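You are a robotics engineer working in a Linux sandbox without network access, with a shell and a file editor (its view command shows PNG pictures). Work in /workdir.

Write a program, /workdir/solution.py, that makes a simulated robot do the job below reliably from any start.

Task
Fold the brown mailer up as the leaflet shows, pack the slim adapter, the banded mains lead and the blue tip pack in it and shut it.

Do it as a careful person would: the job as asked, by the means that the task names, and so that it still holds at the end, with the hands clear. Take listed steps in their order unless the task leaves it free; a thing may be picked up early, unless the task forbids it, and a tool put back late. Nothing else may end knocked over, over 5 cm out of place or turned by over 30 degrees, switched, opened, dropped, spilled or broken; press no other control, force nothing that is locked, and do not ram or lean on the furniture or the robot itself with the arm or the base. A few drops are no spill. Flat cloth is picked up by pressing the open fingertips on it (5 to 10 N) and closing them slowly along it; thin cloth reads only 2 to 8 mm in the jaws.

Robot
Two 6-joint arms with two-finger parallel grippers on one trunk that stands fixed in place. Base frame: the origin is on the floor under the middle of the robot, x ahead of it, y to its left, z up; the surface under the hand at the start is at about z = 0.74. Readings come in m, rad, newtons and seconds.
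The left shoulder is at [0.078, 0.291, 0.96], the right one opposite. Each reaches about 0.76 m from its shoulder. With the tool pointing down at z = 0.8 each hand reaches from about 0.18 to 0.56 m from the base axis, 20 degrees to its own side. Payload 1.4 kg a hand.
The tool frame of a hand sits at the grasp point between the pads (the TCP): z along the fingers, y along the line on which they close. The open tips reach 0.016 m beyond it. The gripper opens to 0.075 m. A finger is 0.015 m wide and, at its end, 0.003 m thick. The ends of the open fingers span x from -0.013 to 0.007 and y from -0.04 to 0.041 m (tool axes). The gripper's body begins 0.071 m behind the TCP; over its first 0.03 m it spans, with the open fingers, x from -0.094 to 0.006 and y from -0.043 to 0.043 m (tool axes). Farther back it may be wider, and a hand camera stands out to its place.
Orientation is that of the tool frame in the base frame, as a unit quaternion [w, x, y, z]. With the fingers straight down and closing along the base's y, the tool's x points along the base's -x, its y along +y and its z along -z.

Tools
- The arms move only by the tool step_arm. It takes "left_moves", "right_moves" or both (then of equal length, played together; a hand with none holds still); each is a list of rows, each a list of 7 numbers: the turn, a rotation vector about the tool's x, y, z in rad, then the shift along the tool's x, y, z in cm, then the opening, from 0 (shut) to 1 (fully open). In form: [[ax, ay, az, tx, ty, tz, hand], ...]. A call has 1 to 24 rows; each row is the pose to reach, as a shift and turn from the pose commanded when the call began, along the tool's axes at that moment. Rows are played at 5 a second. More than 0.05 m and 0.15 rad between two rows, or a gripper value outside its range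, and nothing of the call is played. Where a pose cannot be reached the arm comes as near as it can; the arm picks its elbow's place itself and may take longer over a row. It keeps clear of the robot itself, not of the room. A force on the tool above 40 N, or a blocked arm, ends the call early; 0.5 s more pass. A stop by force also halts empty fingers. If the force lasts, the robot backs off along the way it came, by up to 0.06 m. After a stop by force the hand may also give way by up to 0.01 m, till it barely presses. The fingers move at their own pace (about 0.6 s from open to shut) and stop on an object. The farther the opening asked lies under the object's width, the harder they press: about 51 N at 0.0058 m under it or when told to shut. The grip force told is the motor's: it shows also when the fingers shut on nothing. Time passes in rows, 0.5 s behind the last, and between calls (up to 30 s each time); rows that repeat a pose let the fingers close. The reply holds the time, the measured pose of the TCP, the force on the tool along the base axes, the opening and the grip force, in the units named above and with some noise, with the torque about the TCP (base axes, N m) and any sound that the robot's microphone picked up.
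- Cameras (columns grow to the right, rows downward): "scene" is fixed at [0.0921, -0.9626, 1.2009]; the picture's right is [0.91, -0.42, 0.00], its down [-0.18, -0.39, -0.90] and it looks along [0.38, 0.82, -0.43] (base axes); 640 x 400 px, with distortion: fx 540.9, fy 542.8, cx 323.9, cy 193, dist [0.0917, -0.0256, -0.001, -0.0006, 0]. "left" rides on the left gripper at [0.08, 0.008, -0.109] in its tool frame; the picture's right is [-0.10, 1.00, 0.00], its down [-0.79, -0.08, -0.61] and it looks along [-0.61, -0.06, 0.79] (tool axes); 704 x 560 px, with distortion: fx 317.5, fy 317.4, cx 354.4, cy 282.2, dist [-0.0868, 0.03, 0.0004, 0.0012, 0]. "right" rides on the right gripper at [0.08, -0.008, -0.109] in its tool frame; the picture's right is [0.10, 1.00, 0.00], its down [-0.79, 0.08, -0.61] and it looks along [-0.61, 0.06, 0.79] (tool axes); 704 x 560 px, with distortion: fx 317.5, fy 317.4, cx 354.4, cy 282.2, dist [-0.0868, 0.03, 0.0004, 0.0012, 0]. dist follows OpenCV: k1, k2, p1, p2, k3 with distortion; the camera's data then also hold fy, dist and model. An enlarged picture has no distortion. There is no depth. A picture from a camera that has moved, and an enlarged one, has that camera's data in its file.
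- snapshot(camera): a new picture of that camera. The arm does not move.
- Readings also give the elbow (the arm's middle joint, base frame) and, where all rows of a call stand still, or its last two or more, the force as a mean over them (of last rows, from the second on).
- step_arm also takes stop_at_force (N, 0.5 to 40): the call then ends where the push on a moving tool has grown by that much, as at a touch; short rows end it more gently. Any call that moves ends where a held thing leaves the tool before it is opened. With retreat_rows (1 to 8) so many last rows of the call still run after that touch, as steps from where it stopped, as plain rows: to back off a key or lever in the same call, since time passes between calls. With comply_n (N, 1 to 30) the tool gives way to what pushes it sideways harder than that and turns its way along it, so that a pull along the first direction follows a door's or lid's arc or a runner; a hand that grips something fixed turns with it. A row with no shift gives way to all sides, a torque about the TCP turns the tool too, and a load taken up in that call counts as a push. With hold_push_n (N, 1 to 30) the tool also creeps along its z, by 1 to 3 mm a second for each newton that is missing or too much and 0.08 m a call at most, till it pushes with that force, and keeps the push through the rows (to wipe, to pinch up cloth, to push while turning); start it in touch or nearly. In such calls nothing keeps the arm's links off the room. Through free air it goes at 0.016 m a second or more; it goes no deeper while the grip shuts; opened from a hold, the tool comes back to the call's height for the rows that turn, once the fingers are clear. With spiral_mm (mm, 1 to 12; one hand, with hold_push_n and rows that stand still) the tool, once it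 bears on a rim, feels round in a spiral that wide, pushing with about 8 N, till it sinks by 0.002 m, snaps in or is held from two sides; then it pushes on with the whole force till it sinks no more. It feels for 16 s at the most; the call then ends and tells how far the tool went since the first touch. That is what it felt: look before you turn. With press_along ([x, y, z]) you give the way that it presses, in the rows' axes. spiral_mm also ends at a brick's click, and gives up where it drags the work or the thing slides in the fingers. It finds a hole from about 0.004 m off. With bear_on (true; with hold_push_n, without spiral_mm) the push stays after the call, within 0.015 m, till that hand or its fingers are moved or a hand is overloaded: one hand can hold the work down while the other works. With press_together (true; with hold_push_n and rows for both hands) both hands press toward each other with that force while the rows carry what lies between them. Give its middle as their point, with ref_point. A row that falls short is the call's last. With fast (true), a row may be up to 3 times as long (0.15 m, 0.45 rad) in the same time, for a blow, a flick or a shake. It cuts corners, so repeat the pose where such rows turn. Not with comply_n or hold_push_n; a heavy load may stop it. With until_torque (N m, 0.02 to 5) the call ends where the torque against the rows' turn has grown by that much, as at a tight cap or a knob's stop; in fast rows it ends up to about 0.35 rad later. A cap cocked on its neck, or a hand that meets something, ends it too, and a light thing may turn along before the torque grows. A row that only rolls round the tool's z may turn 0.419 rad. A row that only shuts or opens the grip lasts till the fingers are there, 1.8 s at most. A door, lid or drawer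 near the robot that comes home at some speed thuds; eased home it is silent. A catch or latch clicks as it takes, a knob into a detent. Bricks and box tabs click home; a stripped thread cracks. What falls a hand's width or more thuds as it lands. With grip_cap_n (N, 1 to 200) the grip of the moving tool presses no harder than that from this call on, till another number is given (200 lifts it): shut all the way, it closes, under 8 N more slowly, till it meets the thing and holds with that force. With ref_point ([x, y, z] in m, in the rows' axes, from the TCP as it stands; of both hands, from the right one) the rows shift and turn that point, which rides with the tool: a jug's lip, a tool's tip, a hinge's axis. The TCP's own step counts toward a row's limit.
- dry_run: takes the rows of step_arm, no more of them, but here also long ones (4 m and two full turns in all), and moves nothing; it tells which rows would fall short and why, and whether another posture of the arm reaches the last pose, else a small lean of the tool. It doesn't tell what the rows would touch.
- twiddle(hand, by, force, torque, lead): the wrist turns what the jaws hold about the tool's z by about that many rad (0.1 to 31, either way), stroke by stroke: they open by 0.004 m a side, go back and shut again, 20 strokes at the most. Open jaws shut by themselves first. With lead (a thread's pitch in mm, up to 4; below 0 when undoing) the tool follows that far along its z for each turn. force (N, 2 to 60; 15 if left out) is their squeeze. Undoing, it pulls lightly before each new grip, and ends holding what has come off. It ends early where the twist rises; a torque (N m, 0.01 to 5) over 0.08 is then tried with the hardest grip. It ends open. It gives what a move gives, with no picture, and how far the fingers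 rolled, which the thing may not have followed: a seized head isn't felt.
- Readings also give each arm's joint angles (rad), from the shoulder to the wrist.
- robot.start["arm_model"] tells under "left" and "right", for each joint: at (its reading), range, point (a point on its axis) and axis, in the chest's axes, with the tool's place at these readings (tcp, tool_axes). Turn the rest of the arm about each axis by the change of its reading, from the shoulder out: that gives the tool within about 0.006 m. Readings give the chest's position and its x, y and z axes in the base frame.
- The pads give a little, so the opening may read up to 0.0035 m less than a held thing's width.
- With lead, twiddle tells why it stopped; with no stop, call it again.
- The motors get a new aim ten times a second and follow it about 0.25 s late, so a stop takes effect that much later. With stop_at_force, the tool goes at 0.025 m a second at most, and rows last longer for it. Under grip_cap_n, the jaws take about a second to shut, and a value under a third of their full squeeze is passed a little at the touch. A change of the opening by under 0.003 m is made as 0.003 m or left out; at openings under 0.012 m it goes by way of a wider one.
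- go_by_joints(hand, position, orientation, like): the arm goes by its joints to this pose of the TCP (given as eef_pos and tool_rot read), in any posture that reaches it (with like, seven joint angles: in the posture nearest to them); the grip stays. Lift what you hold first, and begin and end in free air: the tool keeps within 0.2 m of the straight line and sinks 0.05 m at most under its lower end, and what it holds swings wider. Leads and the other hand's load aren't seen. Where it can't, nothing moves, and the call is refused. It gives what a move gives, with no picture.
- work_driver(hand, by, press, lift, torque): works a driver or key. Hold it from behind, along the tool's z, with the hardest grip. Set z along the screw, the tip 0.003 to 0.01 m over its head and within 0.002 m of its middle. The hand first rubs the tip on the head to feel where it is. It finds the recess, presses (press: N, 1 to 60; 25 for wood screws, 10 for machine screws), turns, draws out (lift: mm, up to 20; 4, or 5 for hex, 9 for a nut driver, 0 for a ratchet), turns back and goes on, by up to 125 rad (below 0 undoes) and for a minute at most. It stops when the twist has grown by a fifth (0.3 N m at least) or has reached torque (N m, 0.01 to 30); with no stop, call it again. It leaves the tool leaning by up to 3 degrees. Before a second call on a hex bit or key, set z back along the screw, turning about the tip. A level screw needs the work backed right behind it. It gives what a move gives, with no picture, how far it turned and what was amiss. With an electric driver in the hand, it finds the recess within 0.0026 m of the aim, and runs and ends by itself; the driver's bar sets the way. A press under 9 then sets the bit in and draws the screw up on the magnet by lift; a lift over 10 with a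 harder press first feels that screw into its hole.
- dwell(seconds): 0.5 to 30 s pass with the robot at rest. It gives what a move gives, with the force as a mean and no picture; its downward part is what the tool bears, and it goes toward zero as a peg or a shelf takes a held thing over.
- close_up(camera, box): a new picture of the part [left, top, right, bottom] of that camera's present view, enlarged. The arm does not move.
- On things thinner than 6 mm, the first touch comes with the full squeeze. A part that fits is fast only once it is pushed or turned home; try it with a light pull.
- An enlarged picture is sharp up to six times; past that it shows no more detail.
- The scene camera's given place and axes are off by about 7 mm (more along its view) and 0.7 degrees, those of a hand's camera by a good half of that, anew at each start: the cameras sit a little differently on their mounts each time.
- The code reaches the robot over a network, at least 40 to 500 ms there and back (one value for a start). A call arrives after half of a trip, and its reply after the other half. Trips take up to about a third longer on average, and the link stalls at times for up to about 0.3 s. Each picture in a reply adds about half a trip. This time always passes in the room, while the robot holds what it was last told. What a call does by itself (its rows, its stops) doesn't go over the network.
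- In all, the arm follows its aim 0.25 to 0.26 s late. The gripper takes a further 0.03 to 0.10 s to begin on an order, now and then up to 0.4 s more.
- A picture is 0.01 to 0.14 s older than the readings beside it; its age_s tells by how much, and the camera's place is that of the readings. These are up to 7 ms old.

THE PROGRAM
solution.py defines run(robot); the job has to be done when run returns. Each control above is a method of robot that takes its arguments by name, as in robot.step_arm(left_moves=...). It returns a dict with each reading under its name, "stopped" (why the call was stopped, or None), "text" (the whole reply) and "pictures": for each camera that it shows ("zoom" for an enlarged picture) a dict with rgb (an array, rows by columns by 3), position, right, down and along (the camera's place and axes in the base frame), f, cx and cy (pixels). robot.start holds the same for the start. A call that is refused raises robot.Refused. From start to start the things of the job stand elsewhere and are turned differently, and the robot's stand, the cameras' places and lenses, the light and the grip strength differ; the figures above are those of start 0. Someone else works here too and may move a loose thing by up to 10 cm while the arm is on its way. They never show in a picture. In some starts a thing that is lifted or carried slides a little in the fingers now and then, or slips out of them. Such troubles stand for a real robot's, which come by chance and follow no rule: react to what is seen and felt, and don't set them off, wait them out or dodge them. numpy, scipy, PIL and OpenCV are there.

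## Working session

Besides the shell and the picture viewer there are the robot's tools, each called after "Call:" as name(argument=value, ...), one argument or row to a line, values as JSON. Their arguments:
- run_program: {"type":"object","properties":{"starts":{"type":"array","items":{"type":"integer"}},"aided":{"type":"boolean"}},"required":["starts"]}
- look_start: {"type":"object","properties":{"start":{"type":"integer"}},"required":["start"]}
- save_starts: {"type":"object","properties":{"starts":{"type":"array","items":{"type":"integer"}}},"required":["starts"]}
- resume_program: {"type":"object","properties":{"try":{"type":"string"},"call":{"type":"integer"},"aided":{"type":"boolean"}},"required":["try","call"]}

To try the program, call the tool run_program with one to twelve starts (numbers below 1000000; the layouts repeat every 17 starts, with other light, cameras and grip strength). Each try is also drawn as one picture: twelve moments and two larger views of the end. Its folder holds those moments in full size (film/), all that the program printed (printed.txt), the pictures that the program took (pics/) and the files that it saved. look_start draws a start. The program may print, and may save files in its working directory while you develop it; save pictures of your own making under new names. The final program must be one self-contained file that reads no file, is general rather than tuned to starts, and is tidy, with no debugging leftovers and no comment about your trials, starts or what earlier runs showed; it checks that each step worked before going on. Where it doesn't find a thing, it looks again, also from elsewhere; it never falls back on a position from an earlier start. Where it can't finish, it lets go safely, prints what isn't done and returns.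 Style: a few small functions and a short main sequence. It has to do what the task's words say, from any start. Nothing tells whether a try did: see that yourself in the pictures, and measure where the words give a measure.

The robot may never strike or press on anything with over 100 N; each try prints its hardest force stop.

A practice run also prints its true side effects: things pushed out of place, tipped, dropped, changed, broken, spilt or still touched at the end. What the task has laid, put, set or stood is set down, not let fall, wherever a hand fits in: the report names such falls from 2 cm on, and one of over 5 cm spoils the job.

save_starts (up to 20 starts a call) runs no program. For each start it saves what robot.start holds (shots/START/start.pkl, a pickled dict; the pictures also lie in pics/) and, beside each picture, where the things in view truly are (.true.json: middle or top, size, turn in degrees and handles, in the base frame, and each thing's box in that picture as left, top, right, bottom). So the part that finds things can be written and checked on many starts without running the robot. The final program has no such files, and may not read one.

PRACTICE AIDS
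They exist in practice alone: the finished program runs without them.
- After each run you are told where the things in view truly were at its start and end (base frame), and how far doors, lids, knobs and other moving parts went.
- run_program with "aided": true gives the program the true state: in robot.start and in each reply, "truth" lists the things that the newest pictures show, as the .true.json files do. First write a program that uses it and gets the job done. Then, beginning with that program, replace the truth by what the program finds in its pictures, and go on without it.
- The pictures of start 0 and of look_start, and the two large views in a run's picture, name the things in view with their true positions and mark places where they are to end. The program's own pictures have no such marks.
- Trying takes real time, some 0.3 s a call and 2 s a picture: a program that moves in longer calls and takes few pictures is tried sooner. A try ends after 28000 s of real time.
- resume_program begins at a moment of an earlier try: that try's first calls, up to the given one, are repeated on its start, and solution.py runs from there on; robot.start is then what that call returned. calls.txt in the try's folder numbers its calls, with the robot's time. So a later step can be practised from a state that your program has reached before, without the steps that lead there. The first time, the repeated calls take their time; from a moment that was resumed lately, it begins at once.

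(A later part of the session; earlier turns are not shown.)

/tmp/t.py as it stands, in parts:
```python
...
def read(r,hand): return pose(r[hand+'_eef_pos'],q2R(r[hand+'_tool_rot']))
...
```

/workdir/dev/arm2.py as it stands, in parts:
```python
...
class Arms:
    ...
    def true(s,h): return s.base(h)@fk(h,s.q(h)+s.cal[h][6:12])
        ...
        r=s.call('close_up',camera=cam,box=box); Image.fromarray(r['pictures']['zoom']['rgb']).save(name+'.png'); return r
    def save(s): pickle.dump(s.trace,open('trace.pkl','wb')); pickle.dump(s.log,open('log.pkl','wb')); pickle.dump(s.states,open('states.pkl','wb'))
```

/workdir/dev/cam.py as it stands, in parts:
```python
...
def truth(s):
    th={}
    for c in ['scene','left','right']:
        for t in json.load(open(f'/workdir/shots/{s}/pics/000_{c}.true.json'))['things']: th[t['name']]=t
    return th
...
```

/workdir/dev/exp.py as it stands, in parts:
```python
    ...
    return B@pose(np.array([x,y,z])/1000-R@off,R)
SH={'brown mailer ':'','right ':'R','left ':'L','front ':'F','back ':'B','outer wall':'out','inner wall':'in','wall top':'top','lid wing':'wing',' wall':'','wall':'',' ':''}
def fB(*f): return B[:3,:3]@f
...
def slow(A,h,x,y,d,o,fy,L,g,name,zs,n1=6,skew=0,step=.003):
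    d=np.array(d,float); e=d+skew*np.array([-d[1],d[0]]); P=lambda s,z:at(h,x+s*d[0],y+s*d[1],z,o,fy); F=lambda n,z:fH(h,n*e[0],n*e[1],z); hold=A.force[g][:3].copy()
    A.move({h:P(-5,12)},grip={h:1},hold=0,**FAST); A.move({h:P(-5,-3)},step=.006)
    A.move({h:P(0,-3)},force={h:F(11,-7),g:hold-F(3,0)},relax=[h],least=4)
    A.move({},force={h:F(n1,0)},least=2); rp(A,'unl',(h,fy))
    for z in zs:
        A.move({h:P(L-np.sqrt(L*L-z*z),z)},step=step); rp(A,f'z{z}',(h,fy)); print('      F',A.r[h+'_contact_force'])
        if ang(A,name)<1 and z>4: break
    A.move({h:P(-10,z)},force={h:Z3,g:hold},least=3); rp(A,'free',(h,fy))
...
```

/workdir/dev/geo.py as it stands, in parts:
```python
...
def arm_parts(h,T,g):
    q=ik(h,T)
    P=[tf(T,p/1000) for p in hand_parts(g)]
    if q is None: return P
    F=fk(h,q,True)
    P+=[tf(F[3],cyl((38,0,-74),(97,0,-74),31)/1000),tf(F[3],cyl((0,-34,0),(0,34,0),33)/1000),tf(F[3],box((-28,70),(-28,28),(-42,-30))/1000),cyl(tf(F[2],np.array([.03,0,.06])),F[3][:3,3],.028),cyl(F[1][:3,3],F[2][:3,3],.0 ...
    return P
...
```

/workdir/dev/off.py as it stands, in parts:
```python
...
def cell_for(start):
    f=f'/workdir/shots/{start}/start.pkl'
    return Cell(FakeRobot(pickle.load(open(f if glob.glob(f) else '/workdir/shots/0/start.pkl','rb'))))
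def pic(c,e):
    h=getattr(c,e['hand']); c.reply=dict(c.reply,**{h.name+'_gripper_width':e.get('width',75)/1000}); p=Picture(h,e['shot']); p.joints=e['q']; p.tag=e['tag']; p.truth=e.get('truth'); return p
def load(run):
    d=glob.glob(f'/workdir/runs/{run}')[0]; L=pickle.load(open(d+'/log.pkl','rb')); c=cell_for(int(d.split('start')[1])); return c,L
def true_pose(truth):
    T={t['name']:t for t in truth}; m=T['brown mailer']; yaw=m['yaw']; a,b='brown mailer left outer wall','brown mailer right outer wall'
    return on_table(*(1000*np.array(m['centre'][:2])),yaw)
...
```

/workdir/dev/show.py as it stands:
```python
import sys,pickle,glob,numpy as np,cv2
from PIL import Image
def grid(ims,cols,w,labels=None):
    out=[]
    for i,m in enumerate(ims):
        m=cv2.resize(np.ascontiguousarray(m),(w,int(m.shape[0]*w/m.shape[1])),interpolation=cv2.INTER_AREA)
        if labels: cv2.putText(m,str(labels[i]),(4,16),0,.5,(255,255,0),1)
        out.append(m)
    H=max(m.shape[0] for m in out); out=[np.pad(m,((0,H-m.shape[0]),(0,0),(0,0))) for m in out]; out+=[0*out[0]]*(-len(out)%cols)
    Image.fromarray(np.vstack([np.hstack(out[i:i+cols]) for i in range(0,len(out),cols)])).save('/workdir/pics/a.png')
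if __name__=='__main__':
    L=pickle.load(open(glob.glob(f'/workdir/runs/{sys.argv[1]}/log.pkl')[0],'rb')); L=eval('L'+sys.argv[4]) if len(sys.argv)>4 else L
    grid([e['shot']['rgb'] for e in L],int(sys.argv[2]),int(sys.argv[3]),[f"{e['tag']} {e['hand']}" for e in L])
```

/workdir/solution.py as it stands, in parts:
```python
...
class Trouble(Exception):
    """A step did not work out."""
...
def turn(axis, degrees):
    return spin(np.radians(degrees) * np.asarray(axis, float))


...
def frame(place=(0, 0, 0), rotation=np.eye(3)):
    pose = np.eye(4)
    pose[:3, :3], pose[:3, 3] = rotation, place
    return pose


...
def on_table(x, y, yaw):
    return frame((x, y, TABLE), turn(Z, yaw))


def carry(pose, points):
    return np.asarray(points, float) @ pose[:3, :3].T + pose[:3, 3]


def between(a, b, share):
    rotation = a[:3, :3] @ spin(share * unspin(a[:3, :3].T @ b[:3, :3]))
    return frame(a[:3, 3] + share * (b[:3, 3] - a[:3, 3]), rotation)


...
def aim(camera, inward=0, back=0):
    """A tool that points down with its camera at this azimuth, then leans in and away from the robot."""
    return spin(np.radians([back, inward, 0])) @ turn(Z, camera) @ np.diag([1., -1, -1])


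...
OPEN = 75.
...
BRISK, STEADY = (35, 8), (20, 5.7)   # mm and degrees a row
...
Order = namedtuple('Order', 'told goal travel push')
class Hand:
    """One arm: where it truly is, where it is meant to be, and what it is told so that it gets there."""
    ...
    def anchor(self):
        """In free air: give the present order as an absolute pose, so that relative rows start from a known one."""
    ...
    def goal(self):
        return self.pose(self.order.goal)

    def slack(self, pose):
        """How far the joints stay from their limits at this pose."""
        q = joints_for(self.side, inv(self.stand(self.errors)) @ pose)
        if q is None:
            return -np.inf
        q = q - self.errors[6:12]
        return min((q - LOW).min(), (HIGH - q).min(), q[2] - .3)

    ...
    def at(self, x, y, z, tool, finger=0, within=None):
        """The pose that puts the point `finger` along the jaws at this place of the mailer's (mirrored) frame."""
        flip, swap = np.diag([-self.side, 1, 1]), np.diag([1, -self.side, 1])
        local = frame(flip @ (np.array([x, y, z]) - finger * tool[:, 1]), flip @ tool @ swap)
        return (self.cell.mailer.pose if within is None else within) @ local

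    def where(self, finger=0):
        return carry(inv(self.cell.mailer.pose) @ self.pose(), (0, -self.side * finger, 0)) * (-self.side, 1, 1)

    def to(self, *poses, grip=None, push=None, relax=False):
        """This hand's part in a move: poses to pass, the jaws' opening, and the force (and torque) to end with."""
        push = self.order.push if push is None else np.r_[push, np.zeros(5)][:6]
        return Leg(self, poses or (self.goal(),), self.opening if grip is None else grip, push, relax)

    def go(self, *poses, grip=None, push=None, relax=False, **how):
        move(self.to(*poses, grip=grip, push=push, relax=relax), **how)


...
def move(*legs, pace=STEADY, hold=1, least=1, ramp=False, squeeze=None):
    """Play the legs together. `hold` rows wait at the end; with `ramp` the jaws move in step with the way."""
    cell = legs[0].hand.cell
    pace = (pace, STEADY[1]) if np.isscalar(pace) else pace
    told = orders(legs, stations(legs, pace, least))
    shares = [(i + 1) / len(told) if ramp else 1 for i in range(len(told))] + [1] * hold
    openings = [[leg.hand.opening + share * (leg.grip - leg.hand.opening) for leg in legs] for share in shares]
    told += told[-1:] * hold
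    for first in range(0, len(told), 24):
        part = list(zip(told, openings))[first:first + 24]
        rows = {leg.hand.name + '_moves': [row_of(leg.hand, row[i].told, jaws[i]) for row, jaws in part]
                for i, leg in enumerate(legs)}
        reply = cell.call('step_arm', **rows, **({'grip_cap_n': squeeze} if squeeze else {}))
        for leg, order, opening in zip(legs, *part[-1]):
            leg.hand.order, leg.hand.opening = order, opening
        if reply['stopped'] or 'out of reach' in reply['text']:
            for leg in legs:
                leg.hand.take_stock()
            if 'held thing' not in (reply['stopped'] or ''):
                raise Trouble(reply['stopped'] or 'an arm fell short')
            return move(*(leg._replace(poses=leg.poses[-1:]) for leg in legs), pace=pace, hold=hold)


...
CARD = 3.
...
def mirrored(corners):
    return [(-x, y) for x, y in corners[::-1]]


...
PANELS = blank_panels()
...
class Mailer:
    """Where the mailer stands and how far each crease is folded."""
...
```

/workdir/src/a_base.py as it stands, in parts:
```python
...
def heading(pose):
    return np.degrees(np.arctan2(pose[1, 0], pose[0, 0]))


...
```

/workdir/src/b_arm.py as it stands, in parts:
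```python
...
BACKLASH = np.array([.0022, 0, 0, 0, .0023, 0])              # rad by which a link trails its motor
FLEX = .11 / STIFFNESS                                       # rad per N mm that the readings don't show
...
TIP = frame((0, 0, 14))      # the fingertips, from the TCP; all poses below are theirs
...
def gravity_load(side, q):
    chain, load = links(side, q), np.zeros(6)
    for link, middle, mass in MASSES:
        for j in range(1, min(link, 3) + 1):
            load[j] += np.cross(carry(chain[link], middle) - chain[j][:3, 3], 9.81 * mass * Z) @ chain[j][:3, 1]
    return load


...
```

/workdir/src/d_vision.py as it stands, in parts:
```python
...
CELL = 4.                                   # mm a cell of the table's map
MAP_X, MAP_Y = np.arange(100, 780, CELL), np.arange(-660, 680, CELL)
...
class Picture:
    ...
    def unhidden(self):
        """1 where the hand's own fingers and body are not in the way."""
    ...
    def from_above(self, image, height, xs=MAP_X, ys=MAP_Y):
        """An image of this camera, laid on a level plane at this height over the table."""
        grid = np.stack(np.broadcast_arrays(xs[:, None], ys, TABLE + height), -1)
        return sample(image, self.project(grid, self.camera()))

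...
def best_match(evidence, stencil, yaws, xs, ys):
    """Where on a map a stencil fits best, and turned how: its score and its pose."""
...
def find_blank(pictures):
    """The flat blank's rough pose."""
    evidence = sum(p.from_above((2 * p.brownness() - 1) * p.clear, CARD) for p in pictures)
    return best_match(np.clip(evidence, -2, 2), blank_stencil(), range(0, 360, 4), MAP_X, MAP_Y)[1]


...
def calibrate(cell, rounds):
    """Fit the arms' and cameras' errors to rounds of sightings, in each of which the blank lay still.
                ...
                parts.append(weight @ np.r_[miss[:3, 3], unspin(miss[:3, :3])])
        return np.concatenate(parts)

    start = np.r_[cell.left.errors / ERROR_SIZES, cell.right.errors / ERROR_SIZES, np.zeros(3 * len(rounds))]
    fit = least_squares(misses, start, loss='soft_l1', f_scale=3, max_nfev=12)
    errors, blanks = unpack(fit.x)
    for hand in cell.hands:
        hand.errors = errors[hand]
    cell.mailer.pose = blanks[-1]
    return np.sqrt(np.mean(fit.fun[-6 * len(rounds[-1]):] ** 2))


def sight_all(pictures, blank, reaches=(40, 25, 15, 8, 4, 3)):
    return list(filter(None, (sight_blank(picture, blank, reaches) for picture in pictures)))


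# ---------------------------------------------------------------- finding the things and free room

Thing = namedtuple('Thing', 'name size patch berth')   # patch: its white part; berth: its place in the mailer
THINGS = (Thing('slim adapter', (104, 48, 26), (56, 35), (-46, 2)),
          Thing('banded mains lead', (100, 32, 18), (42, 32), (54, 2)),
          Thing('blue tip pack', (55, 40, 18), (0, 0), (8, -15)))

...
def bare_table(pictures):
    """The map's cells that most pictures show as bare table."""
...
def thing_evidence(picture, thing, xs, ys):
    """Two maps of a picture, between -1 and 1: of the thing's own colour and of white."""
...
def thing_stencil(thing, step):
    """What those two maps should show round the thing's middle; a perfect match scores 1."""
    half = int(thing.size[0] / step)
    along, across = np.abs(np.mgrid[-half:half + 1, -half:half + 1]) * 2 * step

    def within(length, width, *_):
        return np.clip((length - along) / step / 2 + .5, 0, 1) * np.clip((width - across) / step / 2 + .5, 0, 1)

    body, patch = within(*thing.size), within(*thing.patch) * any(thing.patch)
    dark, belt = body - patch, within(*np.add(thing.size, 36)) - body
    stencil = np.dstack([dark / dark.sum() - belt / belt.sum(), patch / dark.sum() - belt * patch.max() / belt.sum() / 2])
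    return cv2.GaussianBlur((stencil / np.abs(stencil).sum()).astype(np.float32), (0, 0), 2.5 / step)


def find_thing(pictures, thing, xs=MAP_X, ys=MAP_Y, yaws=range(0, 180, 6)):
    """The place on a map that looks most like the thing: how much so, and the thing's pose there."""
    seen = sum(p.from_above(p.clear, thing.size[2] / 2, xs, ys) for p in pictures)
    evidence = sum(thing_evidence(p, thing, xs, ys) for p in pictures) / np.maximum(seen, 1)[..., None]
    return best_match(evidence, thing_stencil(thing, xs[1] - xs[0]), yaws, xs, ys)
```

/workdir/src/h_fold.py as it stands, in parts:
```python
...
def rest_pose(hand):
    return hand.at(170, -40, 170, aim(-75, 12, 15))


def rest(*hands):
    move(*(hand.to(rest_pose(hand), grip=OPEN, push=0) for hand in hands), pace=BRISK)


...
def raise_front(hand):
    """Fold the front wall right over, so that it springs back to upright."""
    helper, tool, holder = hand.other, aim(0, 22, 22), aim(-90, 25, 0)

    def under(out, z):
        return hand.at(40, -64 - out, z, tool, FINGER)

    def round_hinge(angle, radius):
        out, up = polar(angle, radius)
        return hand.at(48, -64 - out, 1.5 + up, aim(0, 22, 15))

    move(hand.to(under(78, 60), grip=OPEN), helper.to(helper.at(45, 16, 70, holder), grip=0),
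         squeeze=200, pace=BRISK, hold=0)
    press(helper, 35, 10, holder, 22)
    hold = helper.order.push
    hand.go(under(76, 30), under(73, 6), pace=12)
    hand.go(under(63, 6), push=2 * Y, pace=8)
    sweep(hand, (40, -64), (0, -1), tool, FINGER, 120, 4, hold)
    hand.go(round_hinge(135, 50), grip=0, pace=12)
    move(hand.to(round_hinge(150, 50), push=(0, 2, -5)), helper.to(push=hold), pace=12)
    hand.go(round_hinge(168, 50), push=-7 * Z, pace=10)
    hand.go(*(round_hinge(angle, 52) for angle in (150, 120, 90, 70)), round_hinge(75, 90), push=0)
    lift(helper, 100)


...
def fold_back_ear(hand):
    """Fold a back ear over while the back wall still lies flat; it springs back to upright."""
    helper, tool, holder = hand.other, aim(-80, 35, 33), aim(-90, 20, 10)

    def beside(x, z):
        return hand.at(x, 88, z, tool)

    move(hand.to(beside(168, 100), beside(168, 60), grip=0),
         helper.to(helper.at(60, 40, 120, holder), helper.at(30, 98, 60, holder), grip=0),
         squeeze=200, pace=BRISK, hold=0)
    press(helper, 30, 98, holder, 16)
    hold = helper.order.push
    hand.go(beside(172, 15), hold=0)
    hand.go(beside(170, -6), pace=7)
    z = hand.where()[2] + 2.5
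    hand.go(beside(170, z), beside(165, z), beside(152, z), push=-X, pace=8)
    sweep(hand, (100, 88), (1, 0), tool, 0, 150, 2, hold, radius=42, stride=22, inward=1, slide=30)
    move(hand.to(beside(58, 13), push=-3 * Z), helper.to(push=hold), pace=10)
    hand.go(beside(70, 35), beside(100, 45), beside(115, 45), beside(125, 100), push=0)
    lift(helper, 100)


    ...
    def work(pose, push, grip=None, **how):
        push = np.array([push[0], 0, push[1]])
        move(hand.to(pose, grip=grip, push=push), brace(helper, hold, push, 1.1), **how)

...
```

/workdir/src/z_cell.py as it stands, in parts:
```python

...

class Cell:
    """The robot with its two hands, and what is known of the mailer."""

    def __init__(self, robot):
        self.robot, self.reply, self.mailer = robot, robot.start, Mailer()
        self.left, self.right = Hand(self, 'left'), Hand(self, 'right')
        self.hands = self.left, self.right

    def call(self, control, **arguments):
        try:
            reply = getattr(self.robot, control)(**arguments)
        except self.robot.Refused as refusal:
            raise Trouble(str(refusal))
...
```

View /workdir/pics/a.png

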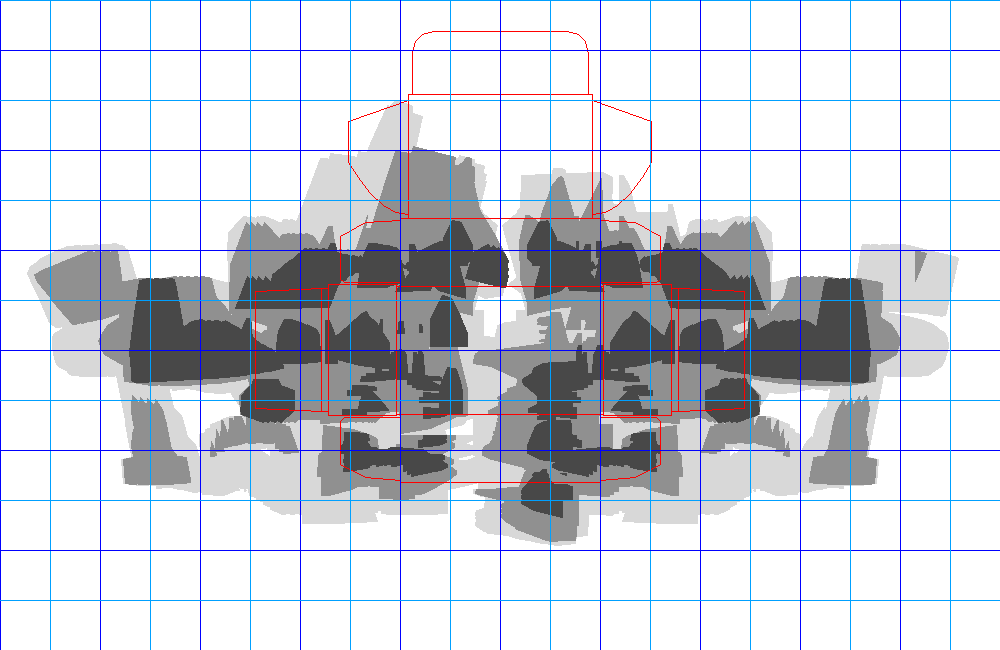

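```bash
cd /workdir; rm -f .gitignore; python3 - <<'E'
s=open('src/d_vision.py').read()
i=s.index('# ---------------------------------------------------------------- finding the things and free room')
open('src/d_vision.py','w').write(s[:i].rstrip()+'\n')
t='\n\n'+s[i:]
j=t.index('def find_thing(')
t=t[:j]+'''def cover(pose, corners, xs=MAP_X, ys=MAP_Y):
    """The map's cells under a polygon."""
    cells = (carry(pose, np.pad(corners, ((0, 0), (0, 1))))[:, :2] - (xs[0], ys[0])) / (xs[1] - xs[0])
    return cv2.fillPoly(np.zeros((len(xs), len(ys)), np.uint8), [np.round(cells[:, ::-1]).astype(np.int32)], 1) > 0


def oblong(length, width):
    return np.array([(1, 1), (-1, 1), (-1, -1), (1, -1)]) * (length, width) / 2


def footprint(thing, margin):
    return oblong(*np.add(thing.size[:2], 2 * margin))


def find_thing(cell, pictures, thing, xs=MAP_X, ys=MAP_Y, yaws=range(0, 180, 6)):
    """The pose on a map that looks most like the thing, or None if none looks enough like it."""
    seen = sum(p.from_above(p.clear, thing.size[2] / 2, xs, ys) for p in pictures)
    evidence = sum(thing_evidence(p, thing, xs, ys) for p in pictures) / np.maximum(seen, 1)[..., None]
    for other, place in cell.places.items():
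        if other is not thing and any(other.patch) and any(thing.patch):
            evidence[cover(place, footprint(other, 4), xs, ys)] = -1
    score, pose = best_match(evidence, thing_stencil(thing, xs[1] - xs[0]), yaws, xs, ys)
    return pose if score > .42 else None


def find_near(cell, pictures, thing, place, reach):
    """The thing's exact pose, if it is within reach of this place; else None."""
    def window(middle, half, step):
        return (middle[axis, 3] + np.arange(-half, half, step) for axis in (0, 1))

    rough = find_thing(cell, pictures, thing, *window(place, reach + 80, CELL))
    if rough is not None:
        return find_thing(cell, pictures, thing, *window(rough, 90, 1.), heading(rough) + np.arange(-9, 10, 1.5))


def agree(a, b, shift, degrees):
    """Whether two poses on the table are alike, but for a half turn."""
    step = inv(a) @ b
    return norm(step[:2, 3]) < shift and abs((heading(step) + 90) % 180 - 90) < degrees
'''
t=t.replace('''THINGS = (Thing('slim adapter', (104, 48, 26), (56, 35), (-46, 2)),
          Thing('banded mains lead', (100, 32, 18), (42, 32), (54, 2)),
          Thing('blue tip pack', (55, 40, 18), (0, 0), (8, -15)))''','''ADAPTER = Thing('slim adapter', (104, 48, 26), (56, 35), (-46, 2))
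LEAD = Thing('banded mains lead', (100, 32, 18), (42, 32), (54, 2))
PACK = Thing('blue tip pack', (55, 40, 18), (0, 0), (8, -15))
THINGS = ADAPTER, LEAD, PACK''')
t=t.replace('''    stencil = np.dstack([dark / dark.sum() - belt / belt.sum(), patch / dark.sum() - belt * patch.max() / belt.sum() / 2])
''','''    belt /= belt.sum()
    stencil = np.dstack([dark / dark.sum() - belt, patch / dark.sum() - belt * patch.max() / 2])
''')
open('src/e_things.py','w').write(t)
E
cat > src/f_setup.py <<'E'


# ---------------------------------------------------------------- getting ready

STATIONS = [on_table(x, y, -90) for x, y in ((385, 0), (380, 20), (372, 40), (368, 60), (365, 80))]
HALF_ROOM = [(200, -150), (285, -90), (285, -50), (385, -50), (385, 90), (280, 120), (185, 150), (172, 250), (110, 335)]
ROOM = HALF_ROOM + mirrored(HALF_ROOM)       # what the blank and the hands need of the table
WIDE_VIEWS = ((150, -50, 220, aim(-90, 5, 0)), (380, -85, 220, aim(-90, 0, 0)), (340, 20, 220, aim(-90, 5, 20)),
              (240, 0, 200, aim(-20, 20, 5)))
CLOSE_VIEWS = ((150, 0, 160, aim(0, 50, 0)), (130, -60, 110, aim(0, 25, 15)), (200, -10, 100, aim(-90, 45, 20)),
               (160, 40, 120, aim(-90, -5, 30)), (150, 20, 110, aim(-90, 0, 10)))


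def tour(cell, views, within):
    """Both hands' pictures from each of these views."""
    pictures = []
    for view in views:
        move(*(hand.to(hand.at(*view, within=within), grip=OPEN, push=0) for hand in cell.hands), pace=BRISK, hold=2)
        pictures += [snapshot(hand) for hand in cell.hands]
        for hand in cell.hands:
            hand.anchor()
    return pictures


def study_blank(cell, views, within):
    """Find the flat blank and use it as a gauge for the arms and cameras; gives the pictures."""
    for shift in (0, 0, 0), (30, 0, 30), (-30, 20, 30):
        pictures = tour(cell, views, within @ frame(shift))
        sightings = sight_all(pictures, find_blank(pictures))
        if all(sum(s.picture.hand is hand for s in sightings) > 1 for hand in cell.hands):
            if calibrate(cell, cell.rounds + [sightings]) < 2:
                cell.rounds.append(sightings)
                return pictures
    raise Trouble('the flat blank was not found')


def find_things(cell, pictures, things):
    """Note where the things lie, looking again from elsewhere for any that the pictures don't show."""
    for thing in things:
        for shift in (0, 0, 0), (0, -30, 40), (0, 60, 20), None:
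            place = find_thing(cell, pictures, thing)
            if place is not None:
                break
            if shift is None:
                raise Trouble(f'the {thing.name} was not found')
            pictures = tour(cell, WIDE_VIEWS[1:3], STATIONS[0] @ frame(shift))
        cell.places[thing] = place


def under_blank(*poses):
    return np.any([cover(pose, panel.corners) for pose in poses for panel in PANELS.values()], 0)


def grown(cells, margin):
    return ndimage.distance_transform_edt(~cells) * CELL <= margin


def survey(cell):
    """Find everything, map the free table and choose the place at which to work."""
    pictures = study_blank(cell, WIDE_VIEWS, STATIONS[0])
    find_things(cell, pictures, (LEAD, ADAPTER, PACK))
    loose = [cover(place, footprint(thing, 22)) for thing, place in cell.places.items()]
    free = bare_table(pictures) | grown(under_blank(cell.mailer.pose), 12) | np.any(loose, 0)
    cell.taken = ndimage.binary_opening(~free, iterations=1)
    behind = cell.taken & (MAP_X[:, None] > 380)
    cell.station = min(STATIONS, key=lambda station: (behind & cover(station, ROOM)).sum() + station[1, 3] / 20)


def way_of_blank(cell):
    return [between(cell.mailer.pose, cell.station, share) for share in np.linspace(0, 1, 7)]


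def drag_blank(cell):
    """Slide the flat blank to the working place with a fingertip of each hand."""
    way, tool = way_of_blank(cell), aim(-50, 5, 8)

    def finger(hand, blank, z):
        return frame(hand.at(140, 45, z, tool, within=blank)[:3, 3], hand.at(0, 0, 0, tool, within=way[-1])[:3, :3])

    def pull(hand):
        ahead = (-hand.side, 1, 1) * (way[0][:3, :3].T @ (finger(hand, way[-1], 0) - finger(hand, way[0], 0))[:3, 3])
        return 4 * ahead / max(norm(ahead), 20) - 9 * Z

    move(*(h.to(finger(h, way[0], 110), finger(h, way[0], 17), grip=0) for h in cell.hands), pace=BRISK, hold=0)
    move(*(h.to(finger(h, way[0], 1)) for h in cell.hands), pace=6, hold=0)
    move(*(h.to(push=-9 * Z) for h in cell.hands), least=3, hold=0)
    move(*(h.to(push=pull(h)) for h in cell.hands), least=2, hold=0)
    move(*(h.to(*(finger(h, blank, 1) for blank in way[1:])) for h in cell.hands), pace=10, hold=2)
    move(*(h.to(push=0, relax=True) for h in cell.hands), least=3, hold=0)
    move(*(h.to(finger(h, way[-1], 30), finger(h, way[-1], 120)) for h in cell.hands), hold=0)


def square_blank(cell):
    """Bring the blank to the working place, with the loose things out of the way."""
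    for _ in range(4):
        clear_room(cell)
        if not agree(cell.mailer.pose, cell.station, 10, 2.5):
            drag_blank(cell)
        study_blank(cell, CLOSE_VIEWS, cell.station)
        if agree(cell.mailer.pose, cell.station, 12, 3):
            return
    raise Trouble('the blank would not slide into place')
E
cat > src/g_pack.py <<'E'


# ---------------------------------------------------------------- carrying things

Grasp = namedtuple('Grasp', 'hand thing lean tilt')   # the tool leans along the thing and tilts across it
PACKING_LEAN, CARRY_HEIGHT = 15, 105


def holding(grasp, place, height=0):
    """The pose that holds a thing by its near end, this high over a place whose x runs along the thing."""
    hand, thing, lean, tilt = grasp
    tool = turn(Y, tilt) @ aim(-90, 0, lean)
    return hand.at(0, -25 * (thing.size[0] > 80), thing.size[2] / 2 - 3 + abs(tilt) / 4 + height, tool,
                   within=place @ frame(rotation=turn(Z, -90)))


def ease(grasp, place):
    return min(grasp.hand.slack(holding(grasp, place, height)) for height in (0, CARRY_HEIGHT))


def handier_end(grasp, place):
    return max(place, place @ frame(rotation=turn(Z, 180)), key=lambda end: ease(grasp, end))


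def choose_grasp(cell, thing):
    """The plainest grasp that reaches the thing."""
    place = cell.places[thing]
    hand = cell.left if place[1, 3] > cell.station[1, 3] else cell.right
    grasps = [Grasp(hand, thing, lean, tilt) for lean in (PACKING_LEAN, 5, 25, 35, 42) for tilt in (0, 8, -8, 16, -16)]
    grasps = [grasp for grasp in grasps if ease(grasp, handier_end(grasp, place)) > .1]
    if not grasps:
        raise Trouble(f'the {thing.name} is out of reach')
    return min(grasps, key=lambda grasp: abs(grasp.lean - PACKING_LEAN) + 2 * abs(grasp.tilt))


def holds(grasp):
    return abs(grasp.hand.width - grasp.thing.size[1]) < 5


def close_in(grasp):
    """Come down on a thing, watching it on the way, and grip it. False if it is not where it was thought to be."""
    hand, thing, cell = grasp.hand, grasp.thing, grasp.hand.cell
    for height, pace, slip in (CARRY_HEIGHT, BRISK, 25), (40, 20, 10), (0, 12, 8):
        place = handier_end(grasp, cell.places[thing])
        hand.go(holding(grasp, place, height), grip=min(OPEN, thing.size[1] + 28), push=0, pace=pace, hold=2)
        seen = find_near(cell, [snapshot(hand)], thing, place, 120)
        if seen is None or not agree(seen, place, slip, slip):
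            hand.go(holding(grasp, place, 150), pace=BRISK)
            if seen is None:
                del cell.places[thing]
            else:
                cell.places[thing] = seen
            return False
        if height:
            cell.places[thing] = seen
    hand.go(grip=0, squeeze=30, hold=6)
    if not holds(grasp):
        hand.go(grip=OPEN, hold=3)
        hand.go(holding(grasp, place, 150))
    return holds(grasp)


def pick(cell, thing):
    """Find the thing and lift it; gives the grasp, or None if that failed."""
    if thing not in cell.places:
        rest(*cell.hands)
        find_things(cell, tour(cell, WIDE_VIEWS[:2], STATIONS[0]), [thing])
        rest(*cell.hands)
    grasp = choose_grasp(cell, thing)
    if close_in(grasp):
        del cell.places[thing]
        grasp.hand.go(frame(30 * Z) @ grasp.hand.goal(), hold=0)
        return grasp


def set_down(grasp, place, *way):
    """Carry the held thing along a way, lower it to its place and let go; whether it is then seen there."""
    hand, thing, cell = grasp.hand, grasp.thing, grasp.hand.cell
    hand.go(*way, holding(grasp, place, 60), pace=BRISK)
    if not holds(grasp):
        hand.go(holding(grasp, place, CARRY_HEIGHT), grip=OPEN, pace=BRISK)
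        return False
    hand.go(holding(grasp, place, 15), holding(grasp, place, -1), pace=10)
    hand.go(grip=thing.size[1] + 8, hold=3)
    hand.go(holding(grasp, place, 30), holding(grasp, place @ frame(-10 * X), CARRY_HEIGHT))
    seen = find_near(cell, [snapshot(hand)], thing, place, 60)
    if seen is not None:
        cell.places[thing] = seen
    return seen is not None and agree(seen, place, 14, 12)


def needed_room(cell):
    return cover(cell.station, ROOM) | grown(under_blank(*way_of_blank(cell)), 10)


def parking_place(cell, grasp):
    """A free spot beside the working room that the hand reaches with ease."""
    others = [cover(place, footprint(thing, 15)) for thing, place in cell.places.items()]
    blocked = np.any([grown(cell.taken, 10), needed_room(cell), *others], 0) | (MAP_X[:, None] < 260)
    away = np.hypot(MAP_X[:, None] - 380, MAP_Y - 340 * grasp.hand.side)
    evidence = (-1. * blocked - away / 2e4 - (away > 210)).astype(np.float32)
    stencil = cover(np.eye(4), oblong(grasp.thing.size[0] + 20, 90), *[CELL * np.arange(-25, 26)] * 2)
    places = [best_match(evidence + 3, (stencil / stencil.sum()).astype(np.float32), [yaw], MAP_X, MAP_Y)
              for yaw in (0, -30, 30, -60, 60)]
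    return max(places, key=lambda found: found[0] - abs(heading(found[1])) / 2e4 - (ease(grasp, found[1]) < .1))[1]


def park(cell, thing):
    """Set a thing down out of the way, where it is easy to take again."""
    for _ in range(6):
        grasp = pick(cell, thing)
        if grasp:
            place = parking_place(cell, grasp)
            if set_down(grasp, place, frame(40 * Z) @ grasp.hand.goal()):
                return
    raise Trouble(f'the {thing.name} could not be moved aside')


def clear_room(cell):
    """Park what lies in the way of the folding, or could not be packed from where it lies."""
    for thing in THINGS:
        in_the_way = (cover(cell.places[thing], footprint(thing, 0)) & needed_room(cell)).any()
        if in_the_way or choose_grasp(cell, thing)[2:] != (PACKING_LEAN, 0):
            park(cell, thing)
            move(*(h.to(h.at(*WIDE_VIEWS[0], within=cell.station), grip=OPEN) for h in cell.hands), pace=BRISK)


def pack(cell, thing):
    """Lay a thing in its place in the mailer, keeping in front of the standing lid."""
    for _ in range(6):
        hand = choose_grasp(cell, thing).hand if thing in cell.places else None
        if hand:
            hand.go(hand.at(290, -50, 130, aim(-90, 0, 20)), pace=BRISK, hold=0)
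        grasp = pick(cell, thing)
        if not grasp:
            continue
        hand, berth = grasp.hand, cell.mailer.pose @ frame((*thing.berth, CARD), turn(Z, 90))
        beside = hand.at(290, -45, CARRY_HEIGHT + 8, aim(-90, 0, grasp.lean + 5))
        done = set_down(grasp, berth, frame(80 * Z) @ hand.goal(), beside,
                        holding(grasp, berth @ frame(-15 * X), CARRY_HEIGHT))
        hand.go(hand.at(200, -50, 125, aim(-90, 0, 20)), pace=BRISK, hold=0)
        rest(hand)
        if done:
            return
    raise Trouble(f'the {thing.name} could not be packed')
E
python3 - <<'E'
s=open('src/z_cell.py').read()
s=s.replace('''        self.hands = self.left, self.right
''','''        self.hands = self.left, self.right
        self.rounds = []          # sightings of the flat blank
        self.places = {}          # where each thing was last seen
        self.taken = None         # the map's cells that are not free table
        self.station = None       # the pose at which the mailer is folded
''')
open('src/z_cell.py','w').write(s)
s=open('src/d_vision.py').read()
s=s.replace('''    cell.mailer.pose = blanks[-1]
''','''        for picture in pictures[hand]:
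            picture.clear = picture.unhidden()
    cell.mailer.pose = blanks[-1]
''')
open('src/d_vision.py','w').write(s)
s=open('src/h_fold.py').read()
s=s.replace("hand.at(170, -40, 170, aim(-75, 12, 15))","hand.at(175, -40, 195, aim(-85, 8, 6))")
open('src/h_fold.py','w').write(s)
E
cat > dev/harness.py <<'E'


# ================= dev harness (never part of the final program)
import pickle,time,traceback
np.set_printoptions(precision=1,suppress=True,linewidth=200)
class D: log=[]; tag=''; calls=0; truth={}; G=np.eye(4); states={}; moves=[]; t0=time.time()
_call=Cell.call
def call(self,control,**k):
    r=_call(self,control,**k); D.calls+=1
    for t in r.get('truth') or []: D.truth[t['name']]=t
    D.fresh=r.get('truth')
    if r.get('stopped'): print('  STOP',D.tag,D.calls,r['stopped'][:70])
    if 'heard' in r.get('text',''): print('  ',D.tag,D.calls,r['text'][r['text'].index('heard'):][:40].split('\n')[0])
    if control=='step_arm': D.moves.append((D.tag,D.calls,r['t'],{h.name:dict(where=h.where(),width=h.width,force=r[h.name+'_contact_force']) for h in self.hands if h.name+'_moves' in k}))
    return r
Cell.call=call
_snapshot=snapshot
def snapshot(hand):
    p=_snapshot(hand); c=hand.cell
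    D.log.append(dict(tag=D.tag,call=D.calls,hand=hand.name,shot=dict(p.shot,rgb=cv2.imencode('.png',p.shot['rgb'],[cv2.IMWRITE_PNG_COMPRESSION,1])[1]),q=p.joints,width=p.width,truth=D.fresh,errors=hand.errors.copy(),mount=hand.given_mount,pose=c.mailer.pose.copy(),angles=dict(c.mailer.angles),G=D.G,places={t.name:v for t,v in c.places.items()}))
    return p
def xyyaw(T): return np.r_[T[:2,3],heading(T)]
def true_pose():
    m=D.truth['brown mailer']; yaw=m['yaw']; a,b=(D.truth.get(f'brown mailer {s} outer wall') for s in('left','right'))
    if a and b:
        d=np.subtract(b['pivot'],a['pivot']); y=np.degrees(np.arctan2(d[1],d[0])); yaw=np.clip(y,yaw-.5,yaw+.5)
    return on_table(*(1000*np.array(m['centre'][:2])),yaw)
NAMES={n:'brown mailer '+{'front':'front wall','back':'back wall','tuck':'tuck flap'}.get(n,n.replace('wing','lid wing')) for n in list(PANELS)[1:]}
def true_angles(): return {n:D.truth[v]['now'] for n,v in NAMES.items() if v in D.truth}
def short(n): return ''.join(w[0] for w in n.split())+('g' if 'wing' in n else '')
def fmt(A,ref): return ' '.join(f'{short(n)}{v:.0f}' for n,v in A.items() if abs(v-ref.get(n,0))>2.5)
def save_state(c,i):
    D.states[i]=dict(call=D.calls,hands={h.name:{k:(tuple(v) if k=='order' else v) for k,v in vars(h).items() if k!='cell'} for h in c.hands},pose=c.mailer.pose,angles=dict(c.mailer.angles),places={t.name:v for t,v in c.places.items()},taken=None if c.taken is None else np.packbits(c.taken),station=c.station,G=D.G,truth=dict(D.truth))
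def load_state(robot,S):
    c=Cell.__new__(Cell); c.robot,c.reply,c.mailer=robot,robot.start,Mailer(); c.rounds=[]
    for n,v in S['hands'].items():
        h=Hand.__new__(Hand); vars(h).update(v,cell=c); h.order=Order(*h.order); setattr(c,n,h)
    c.hands=c.left,c.right; c.mailer.pose,c.mailer.angles=S['pose'],S['angles']; c.places={t:S['places'][t.name] for t in THINGS if t.name in S['places']}
    c.taken=None if S['taken'] is None else np.unpackbits(S['taken'])[:len(MAP_X)*len(MAP_Y)].reshape(len(MAP_X),-1)>0
    c.station=S['station']; D.G=S['G']; D.calls=S['call']; D.truth=S['truth']; return c
def dump(): pickle.dump(D.log,open('log.pkl','wb')); pickle.dump(D.states,open('states.pkl','wb')); pickle.dump(D.moves,open('moves.pkl','wb'))
E
cat > dev/h_truth.py <<'E'
def tlook(c,*hands):
    before=dict(c.mailer.angles)
    for h in hands: snapshot(h); h.anchor()
    snapshot_scene=c.call('snapshot',camera='scene') if SCENE else None
    T=D.G@true_pose(); d=xyyaw(inv(c.mailer.pose)@T); c.mailer.pose=T; c.mailer.angles.update(true_angles())
    for e in D.log[-len(hands):]: e['true']=(T,dict(c.mailer.angles))
    print(D.tag,D.calls,d,fmt(c.mailer.angles,before))
SCENE=False
def steps(c):
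    L,R=c.hands
    def S(f,*a,look=(L,R),r=True):
        def g():
            f(*a)
            if r: rest(L,R)
            if look: tlook(c,*look)
        return f.__name__+':'+''.join(h.name[0] for h in a if hasattr(h,'name')),g
    def gauge(): D.G=c.mailer.pose@inv(true_pose()); print('station',xyyaw(c.station),'at',xyyaw(c.mailer.pose),'gauge',xyyaw(c.mailer.pose)-xyyaw(true_pose()),len(c.rounds),[len(r) for r in c.rounds])
    def half_rest(h): rest(h); tlook(c,h)
    out=[S(survey,c,look=None,r=False),S(square_blank,c,look=None),S(gauge,r=False)]
    for h in R,L: out+=[S(prise_flap,h),S(prise_back_ear,h)]
    out+=[S(prise_front,R),S(raise_front,R),S(fold_front_ear,R),S(fold_front_ear,L),S(fold_back_ear,R),S(fold_back_ear,L)]
    N=dict(look=None,r=False)
    out+=[S(raise_back,L,**N),S(half_rest,R,**N),S(right_front,R,**N),S(half_rest,R,**N),S(roll_wall,R,20,**N),S(click_wall,R,**N),S(hold_wall,R,**N),S(let_go_ear,L,**N),S(half_rest,L,**N),S(roll_wall,L,16,**N),S(let_go_wall,R,**N),S(click_wall,L,**N),S(let_go_wall,L)]
    out+=[S(pack,c,t) for t in THINGS]+[S(bend_wings,L,R),S(crease_wings,L,R),S(bend_tuck,R),S(lower_lid,R),S(press_lid,R)]
    return out
def run(robot):
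    c=Cell(robot) if STATE is None else load_state(robot,STATE)
    try:
        for i,(tag,g) in list(enumerate(steps(c)))[FIRST:LAST]:
            D.tag=f'{i}.{tag}'; save_state(c,i); g()
        save_state(c,i+1)
    except Exception: print('FAIL',D.tag,D.calls,traceback.format_exc()[-500:])
    dump(); print('t',round(c.reply['t']),'calls',D.calls,'real',round(time.time()-D.t0))
E
cat > dev/mk.py <<'E'
"""usage: mk.py HARNESS [first last [run]]  -> solution.py ; 'final' for the plain program"""
import sys,glob,pickle
src=''.join(open(f).read() for f in sorted(glob.glob('/workdir/src/[a-z]_*.py'))); a=sys.argv[1:]
if a[0]!='final':
    first,last=(int(a[1]),int(a[2])) if len(a)>1 else (0,99); st=None
    if len(a)>3: st=pickle.load(open(glob.glob(f'/workdir/runs/{a[3]}/states.pkl')[0],'rb'))[first]; print('resume at call',st['call'])
    src+=open('/workdir/dev/harness.py').read()+f'FIRST,LAST={first},{last}\nSTATE=pickle.loads({pickle.dumps(st)!r})\n'+open(f'/workdir/dev/h_{a[0]}.py').read()
compile(src,'s','exec'); open('/workdir/solution.py','w').write(src)
E
python3 dev/mk.py truth 0 3; grep -ho '"brown mailer [a-z ]*"' shots/*/pics/*.true.json | sort | uniq -c; head -5 runs/077_start3/calls.txt | cut -c1-200
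```

```text
     36 "brown mailer back wall"
     45 "brown mailer front wall"
     51 "brown mailer inside"
     30 "brown mailer left back ear"
     48 "brown mailer left front ear"
     48 "brown mailer left inner wall"
     21 "brown mailer left lid wing"
     51 "brown mailer left outer wall"
     48 "brown mailer left wall top"
      6 "brown mailer lid"
     36 "brown mailer right back ear"
     51 "brown mailer right front ear"
     39 "brown mailer right inner wall"
      3 "brown mailer right lid wing"
     51 "brown mailer right outer wall"
     45 "brown mailer right wall top"
1 2.7 s step_arm
2 3.6 s go_by_joints
3 4.5 s go_by_joints
4 4.8 s snapshot
5 5.1 s snapshot
```

```bash
cd /workdir; grep -oh "brown mailer[a-z ]*tuck[a-z ]*\|'[a-z ]*tuck[a-z ]*'" dev/*.py runs/07[0-6]*/printed.txt | sort | uniq -c; cd dev; cat > t17.py <<'E'
from off import *
import json,geo
def M(T): T=T@inv(TIP); T=T.copy(); T[:3,3]/=1000; return T
ims=[]
for run in ['077_start3','077_start8','077_start10','077_start15']:
    c,L=load(run); P=[pic(c,e) for e in L][:10]
    for p,e in zip(P,L): p.joints=p.joints-FLEX*gravity_load(p.hand.side,p.joints)-(BACKLASH*e['order']['travel'] if 'order' in e else 0)
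    tour=lambda *a:P
    t=time.time(); survey(c); print(run,xyyaw(c.station),round(time.time()-t,1))
    im=np.full((*c.taken.shape,3),220,np.uint8); im[needed_room(c)]=(255,200,200); im[c.taken]=80; im[under_blank(c.mailer.pose)]=(200,150,90)
    for th in THINGS:
        im[cover(c.places[th],footprint(th,0))]=0; g=choose_grasp(c,th)
        if (cover(c.places[th], footprint(th, 0)) & needed_room(c)).any() or g[2:]!=(15,0):
            del c.places[th]; c.places[th]=parking_place(c,g); print('  ',th.name,g[2:],xyyaw(c.places[th]),choose_grasp(c,th)[2:]); im[cover(c.places[th],footprint(th,0))]=(0,0,255)
    ims.append(im[::-1,::-1])
grid(ims,2,670)
c=cell_for(0)
for s in range(17):
    T={}
    for f in glob.glob(f'/workdir/shots/{s}/pics/*.true.json'):
        for t in json.load(open(f))['things']: T[t['name']]=t
    F=lambda n:on_table(*(1000*np.array(T[n]['centre'][:2])),T[n]['yaw'])
    c.places={th:F(th.name) for th in THINGS}; c.mailer.pose=F('brown mailer'); c.station=STATIONS[2]; tool=aim(-50,5,8); o=[]
    for h in c.hands:
        Q=frame(h.at(140,45,1,tool)[:3,3],h.at(0,0,0,tool,within=c.station)[:3,:3]); o.append((round(min(h.slack(Q),h.slack(frame(110*Z)@Q)),2),round(1000*geo.gap(geo.arm_parts(h.name,M(Q),0)[:-1],geo.PLATE)[0])))
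    print(s,[choose_grasp(c,th)[2:] for th in THINGS],np.array(o).ravel())
for v in WIDE_VIEWS+CLOSE_VIEWS: print([round(h.slack(h.at(*v,within=S)),2) for h in c.hands for S in (STATIONS[0],STATIONS[-1])],end=' ')
E
python3 t17.py 2>&1 | sed 's/np.float64//g'
```

```text
      1 'tuck flap'
      8 'tuck'
Traceback (most recent call last):
  File "/workdir/dev/t17.py", line 9, in <module>
    t=time.time(); survey(c); print(run,xyyaw(c.station),round(time.time()-t,1))
                   ~~~~~~^^^
  File "<string>", line 750, in survey
  File "<string>", line 718, in study_blank
  File "<string>", line 708, in tour
  File "<string>", line 308, in move
  File "<string>", line 1289, in call
AttributeError: 'FakeRobot' object has no attribute 'step_arm'
```

View /workdir/pics/a.png

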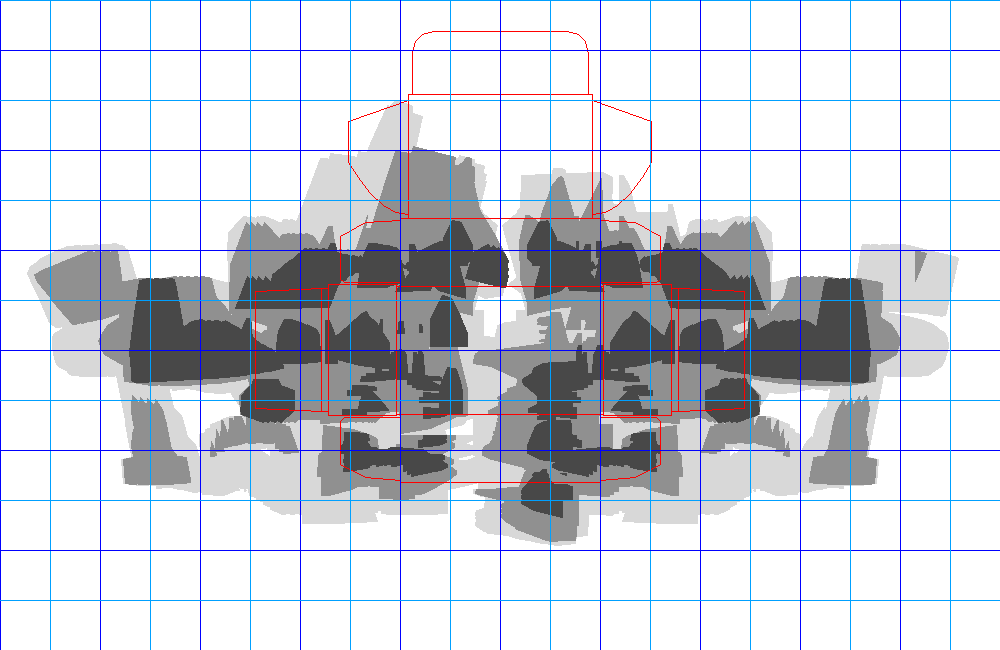

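```bash
cd /workdir/dev; sed -i "1s/.*/exec(open('off.py').read())/" t17.py; python3 t17.py 2>&1 | sed 's/np.float64//g'; grep -n "'tuck flap'" *.py | cut -c1-250
```

```text
077_start3 [365.  80. -90.] 3.5
   banded mains lead (15, 0) [508. 440. -60.] (15, 0)
   blue tip pack (15, 0) [ 380. -352.    0.] (15, 0)
077_start8 [372.  40. -90.] 3.8
   slim adapter (15, 0) [380. 472.   0.] (15, 0)
   banded mains lead (15, -8) [516. 420. -60.] (15, 0)
   blue tip pack (15, 0) [ 380. -392.    0.] (15, 0)
077_start10 [365.  80. -90.] 3.5
   slim adapter (15, 0) [528. 384. -60.] (15, 0)
   banded mains lead (15, 0) [356. 504.   0.] (15, 0)
   blue tip pack (15, 0) [ 380. -352.    0.] (15, 0)
077_start15 [365.  80. -90.] 3.7
   slim adapter (15, 0) [356. 504.   0.] (15, 0)
   banded mains lead (15, 0) [524. 416. -60.] (15, 0)
   blue tip pack (15, 0) [ 380. -352.    0.] (15, 0)
0 [(15, 0), (15, 0), (15, 0)] [  0.73  95.     0.66 149.  ]
1 [(15, 0), (15, 0), (15, 0)] [  0.77   2.     0.73 110.  ]
2 [(15, 0), (15, 0), (15, 0)] [  0.72 106.     0.77  82.  ]
3 [(15, 0), (15, 0), (15, 0)] [  0.65  31.     -inf 193.  ]
4 [(15, 0), (15, 0), (15, 0)] [  0.71 107.     0.45 212.  ]
5 [(15, 0), (15, 0), (15, 0)] [  0.76  74.     -inf 266.  ]
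6 [(15, 0), (15, 0), (15, 0)] [ 0.79 71.    0.81 39.  ]
7 [(15, 0), (15, 0), (15, 0)] [  0.66 103.     0.76 107.  ]
8 [(15, 0), (15, -8), (15, 0)] [  0.69 151.     -inf 213.  ]
9 [(15, 0), (35, 0), (15, 0)] [  0.54 143.     0.8   72.  ]
10 [(15, 0), (15, 0), (15, 0)] [ 0.81 58.    0.81 15.  ]
11 [(15, 0), (15, 8), (15, 0)] [  0.69 107.     -inf 250.  ]
12 [(15, 0), (15, 0), (15, 0)] [  0.58 168.     0.63 162.  ]
13 [(15, 0), (15, 0), (15, 0)] [ 0.77 62.    0.81 55.  ]
14 [(15, 0), (15, 0), (15, 0)] [  0.54 186.     0.65 148.  ]
15 [(15, 0), (15, 0), (15, 0)] [  0.62 179.     0.67  58.  ]
16 [(15, 0), (15, 0), (15, 0)] [ 0.66 11.    0.8  17.  ]
[(0.24), (0.25), (0.24), (0.23)] [(0.24), (0.23), (0.24), (0.24)] [(0.57), (0.52), (0.57), (0.6)] [(0.43), (0.34), (0.43), (0.52)] [(0.67), (0.29), (0.67), (0.74)] [(0.65), (0.5), (0.65), (0.77)] [(0.73), (0.68), (0.73), (0.62)] [(1.06), (0.85), (1.06), (0.98)] [(0.72), (0.8), (0.72), (0.66)] harness.py:28:NAMES={n:'brown mailer '+{'front':'front wall','back':'back wall','tuck':'tuck flap'}.get(n,n.replace('wing','lid wing')) for n in list(PANELS)[1:]}
```

View /workdir/pics/a.png

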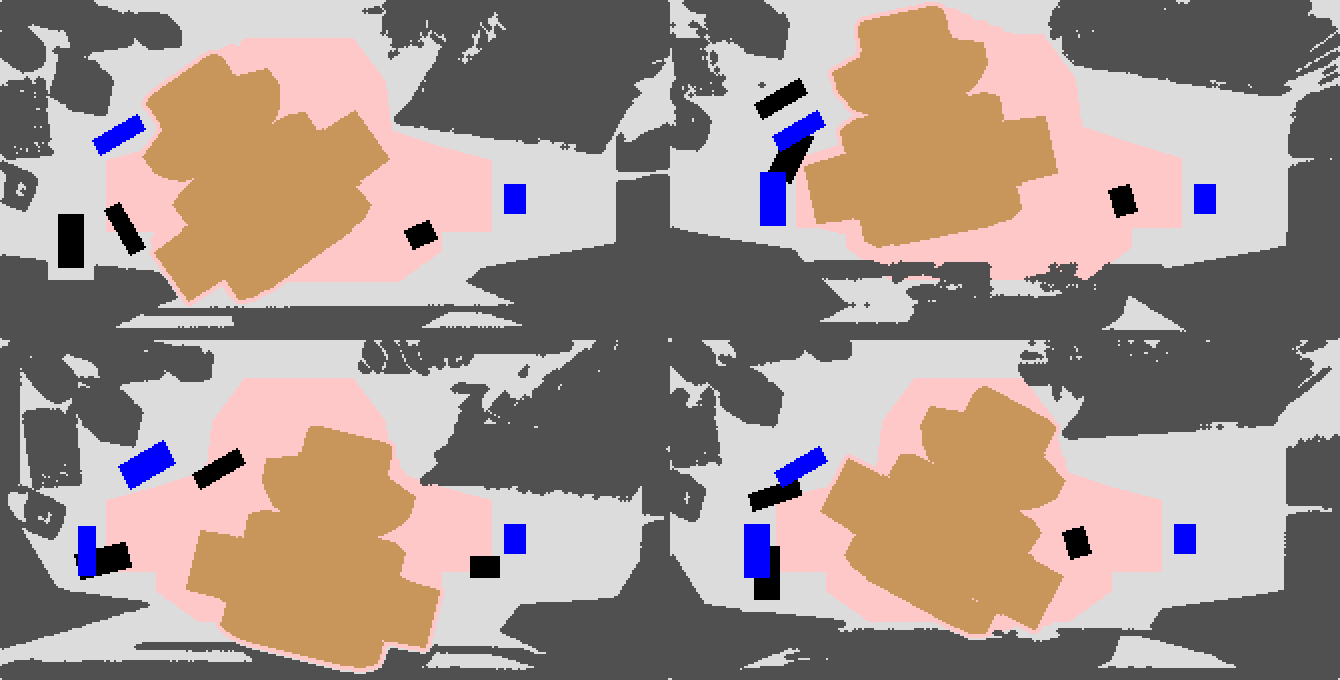

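```bash
cd /workdir; grep -n "tuck" dev/exp.py dev/arm2.py | head -4 | cut -c1-260; grep -rhoi "brown mailer [a-z ]*" start0 runs/07*/printed.txt dev/*.txt 2>/dev/null | sort -u | tr '\n' ';'
```

```text
dev/exp.py:213:def tuckT(lid,t): return lidT(lid)@hinge((0,256),(1,0),t)
dev/exp.py:219:def tuckfold(A,h):
dev/exp.py:220:    G=lambda t,y=288:on(h,tuckT(0,t),30,y,28)
dev/exp.py:221:    A.move({h:[at(h,170,-40,220,aim(-45,15,22)),at(h,70,10,290,aim(0,25,20)),G(10,330)]},grip={h:1},hold=0,**FAST); A.move({h:G(10)},step=.012); rp(A,'tuck',h)
```

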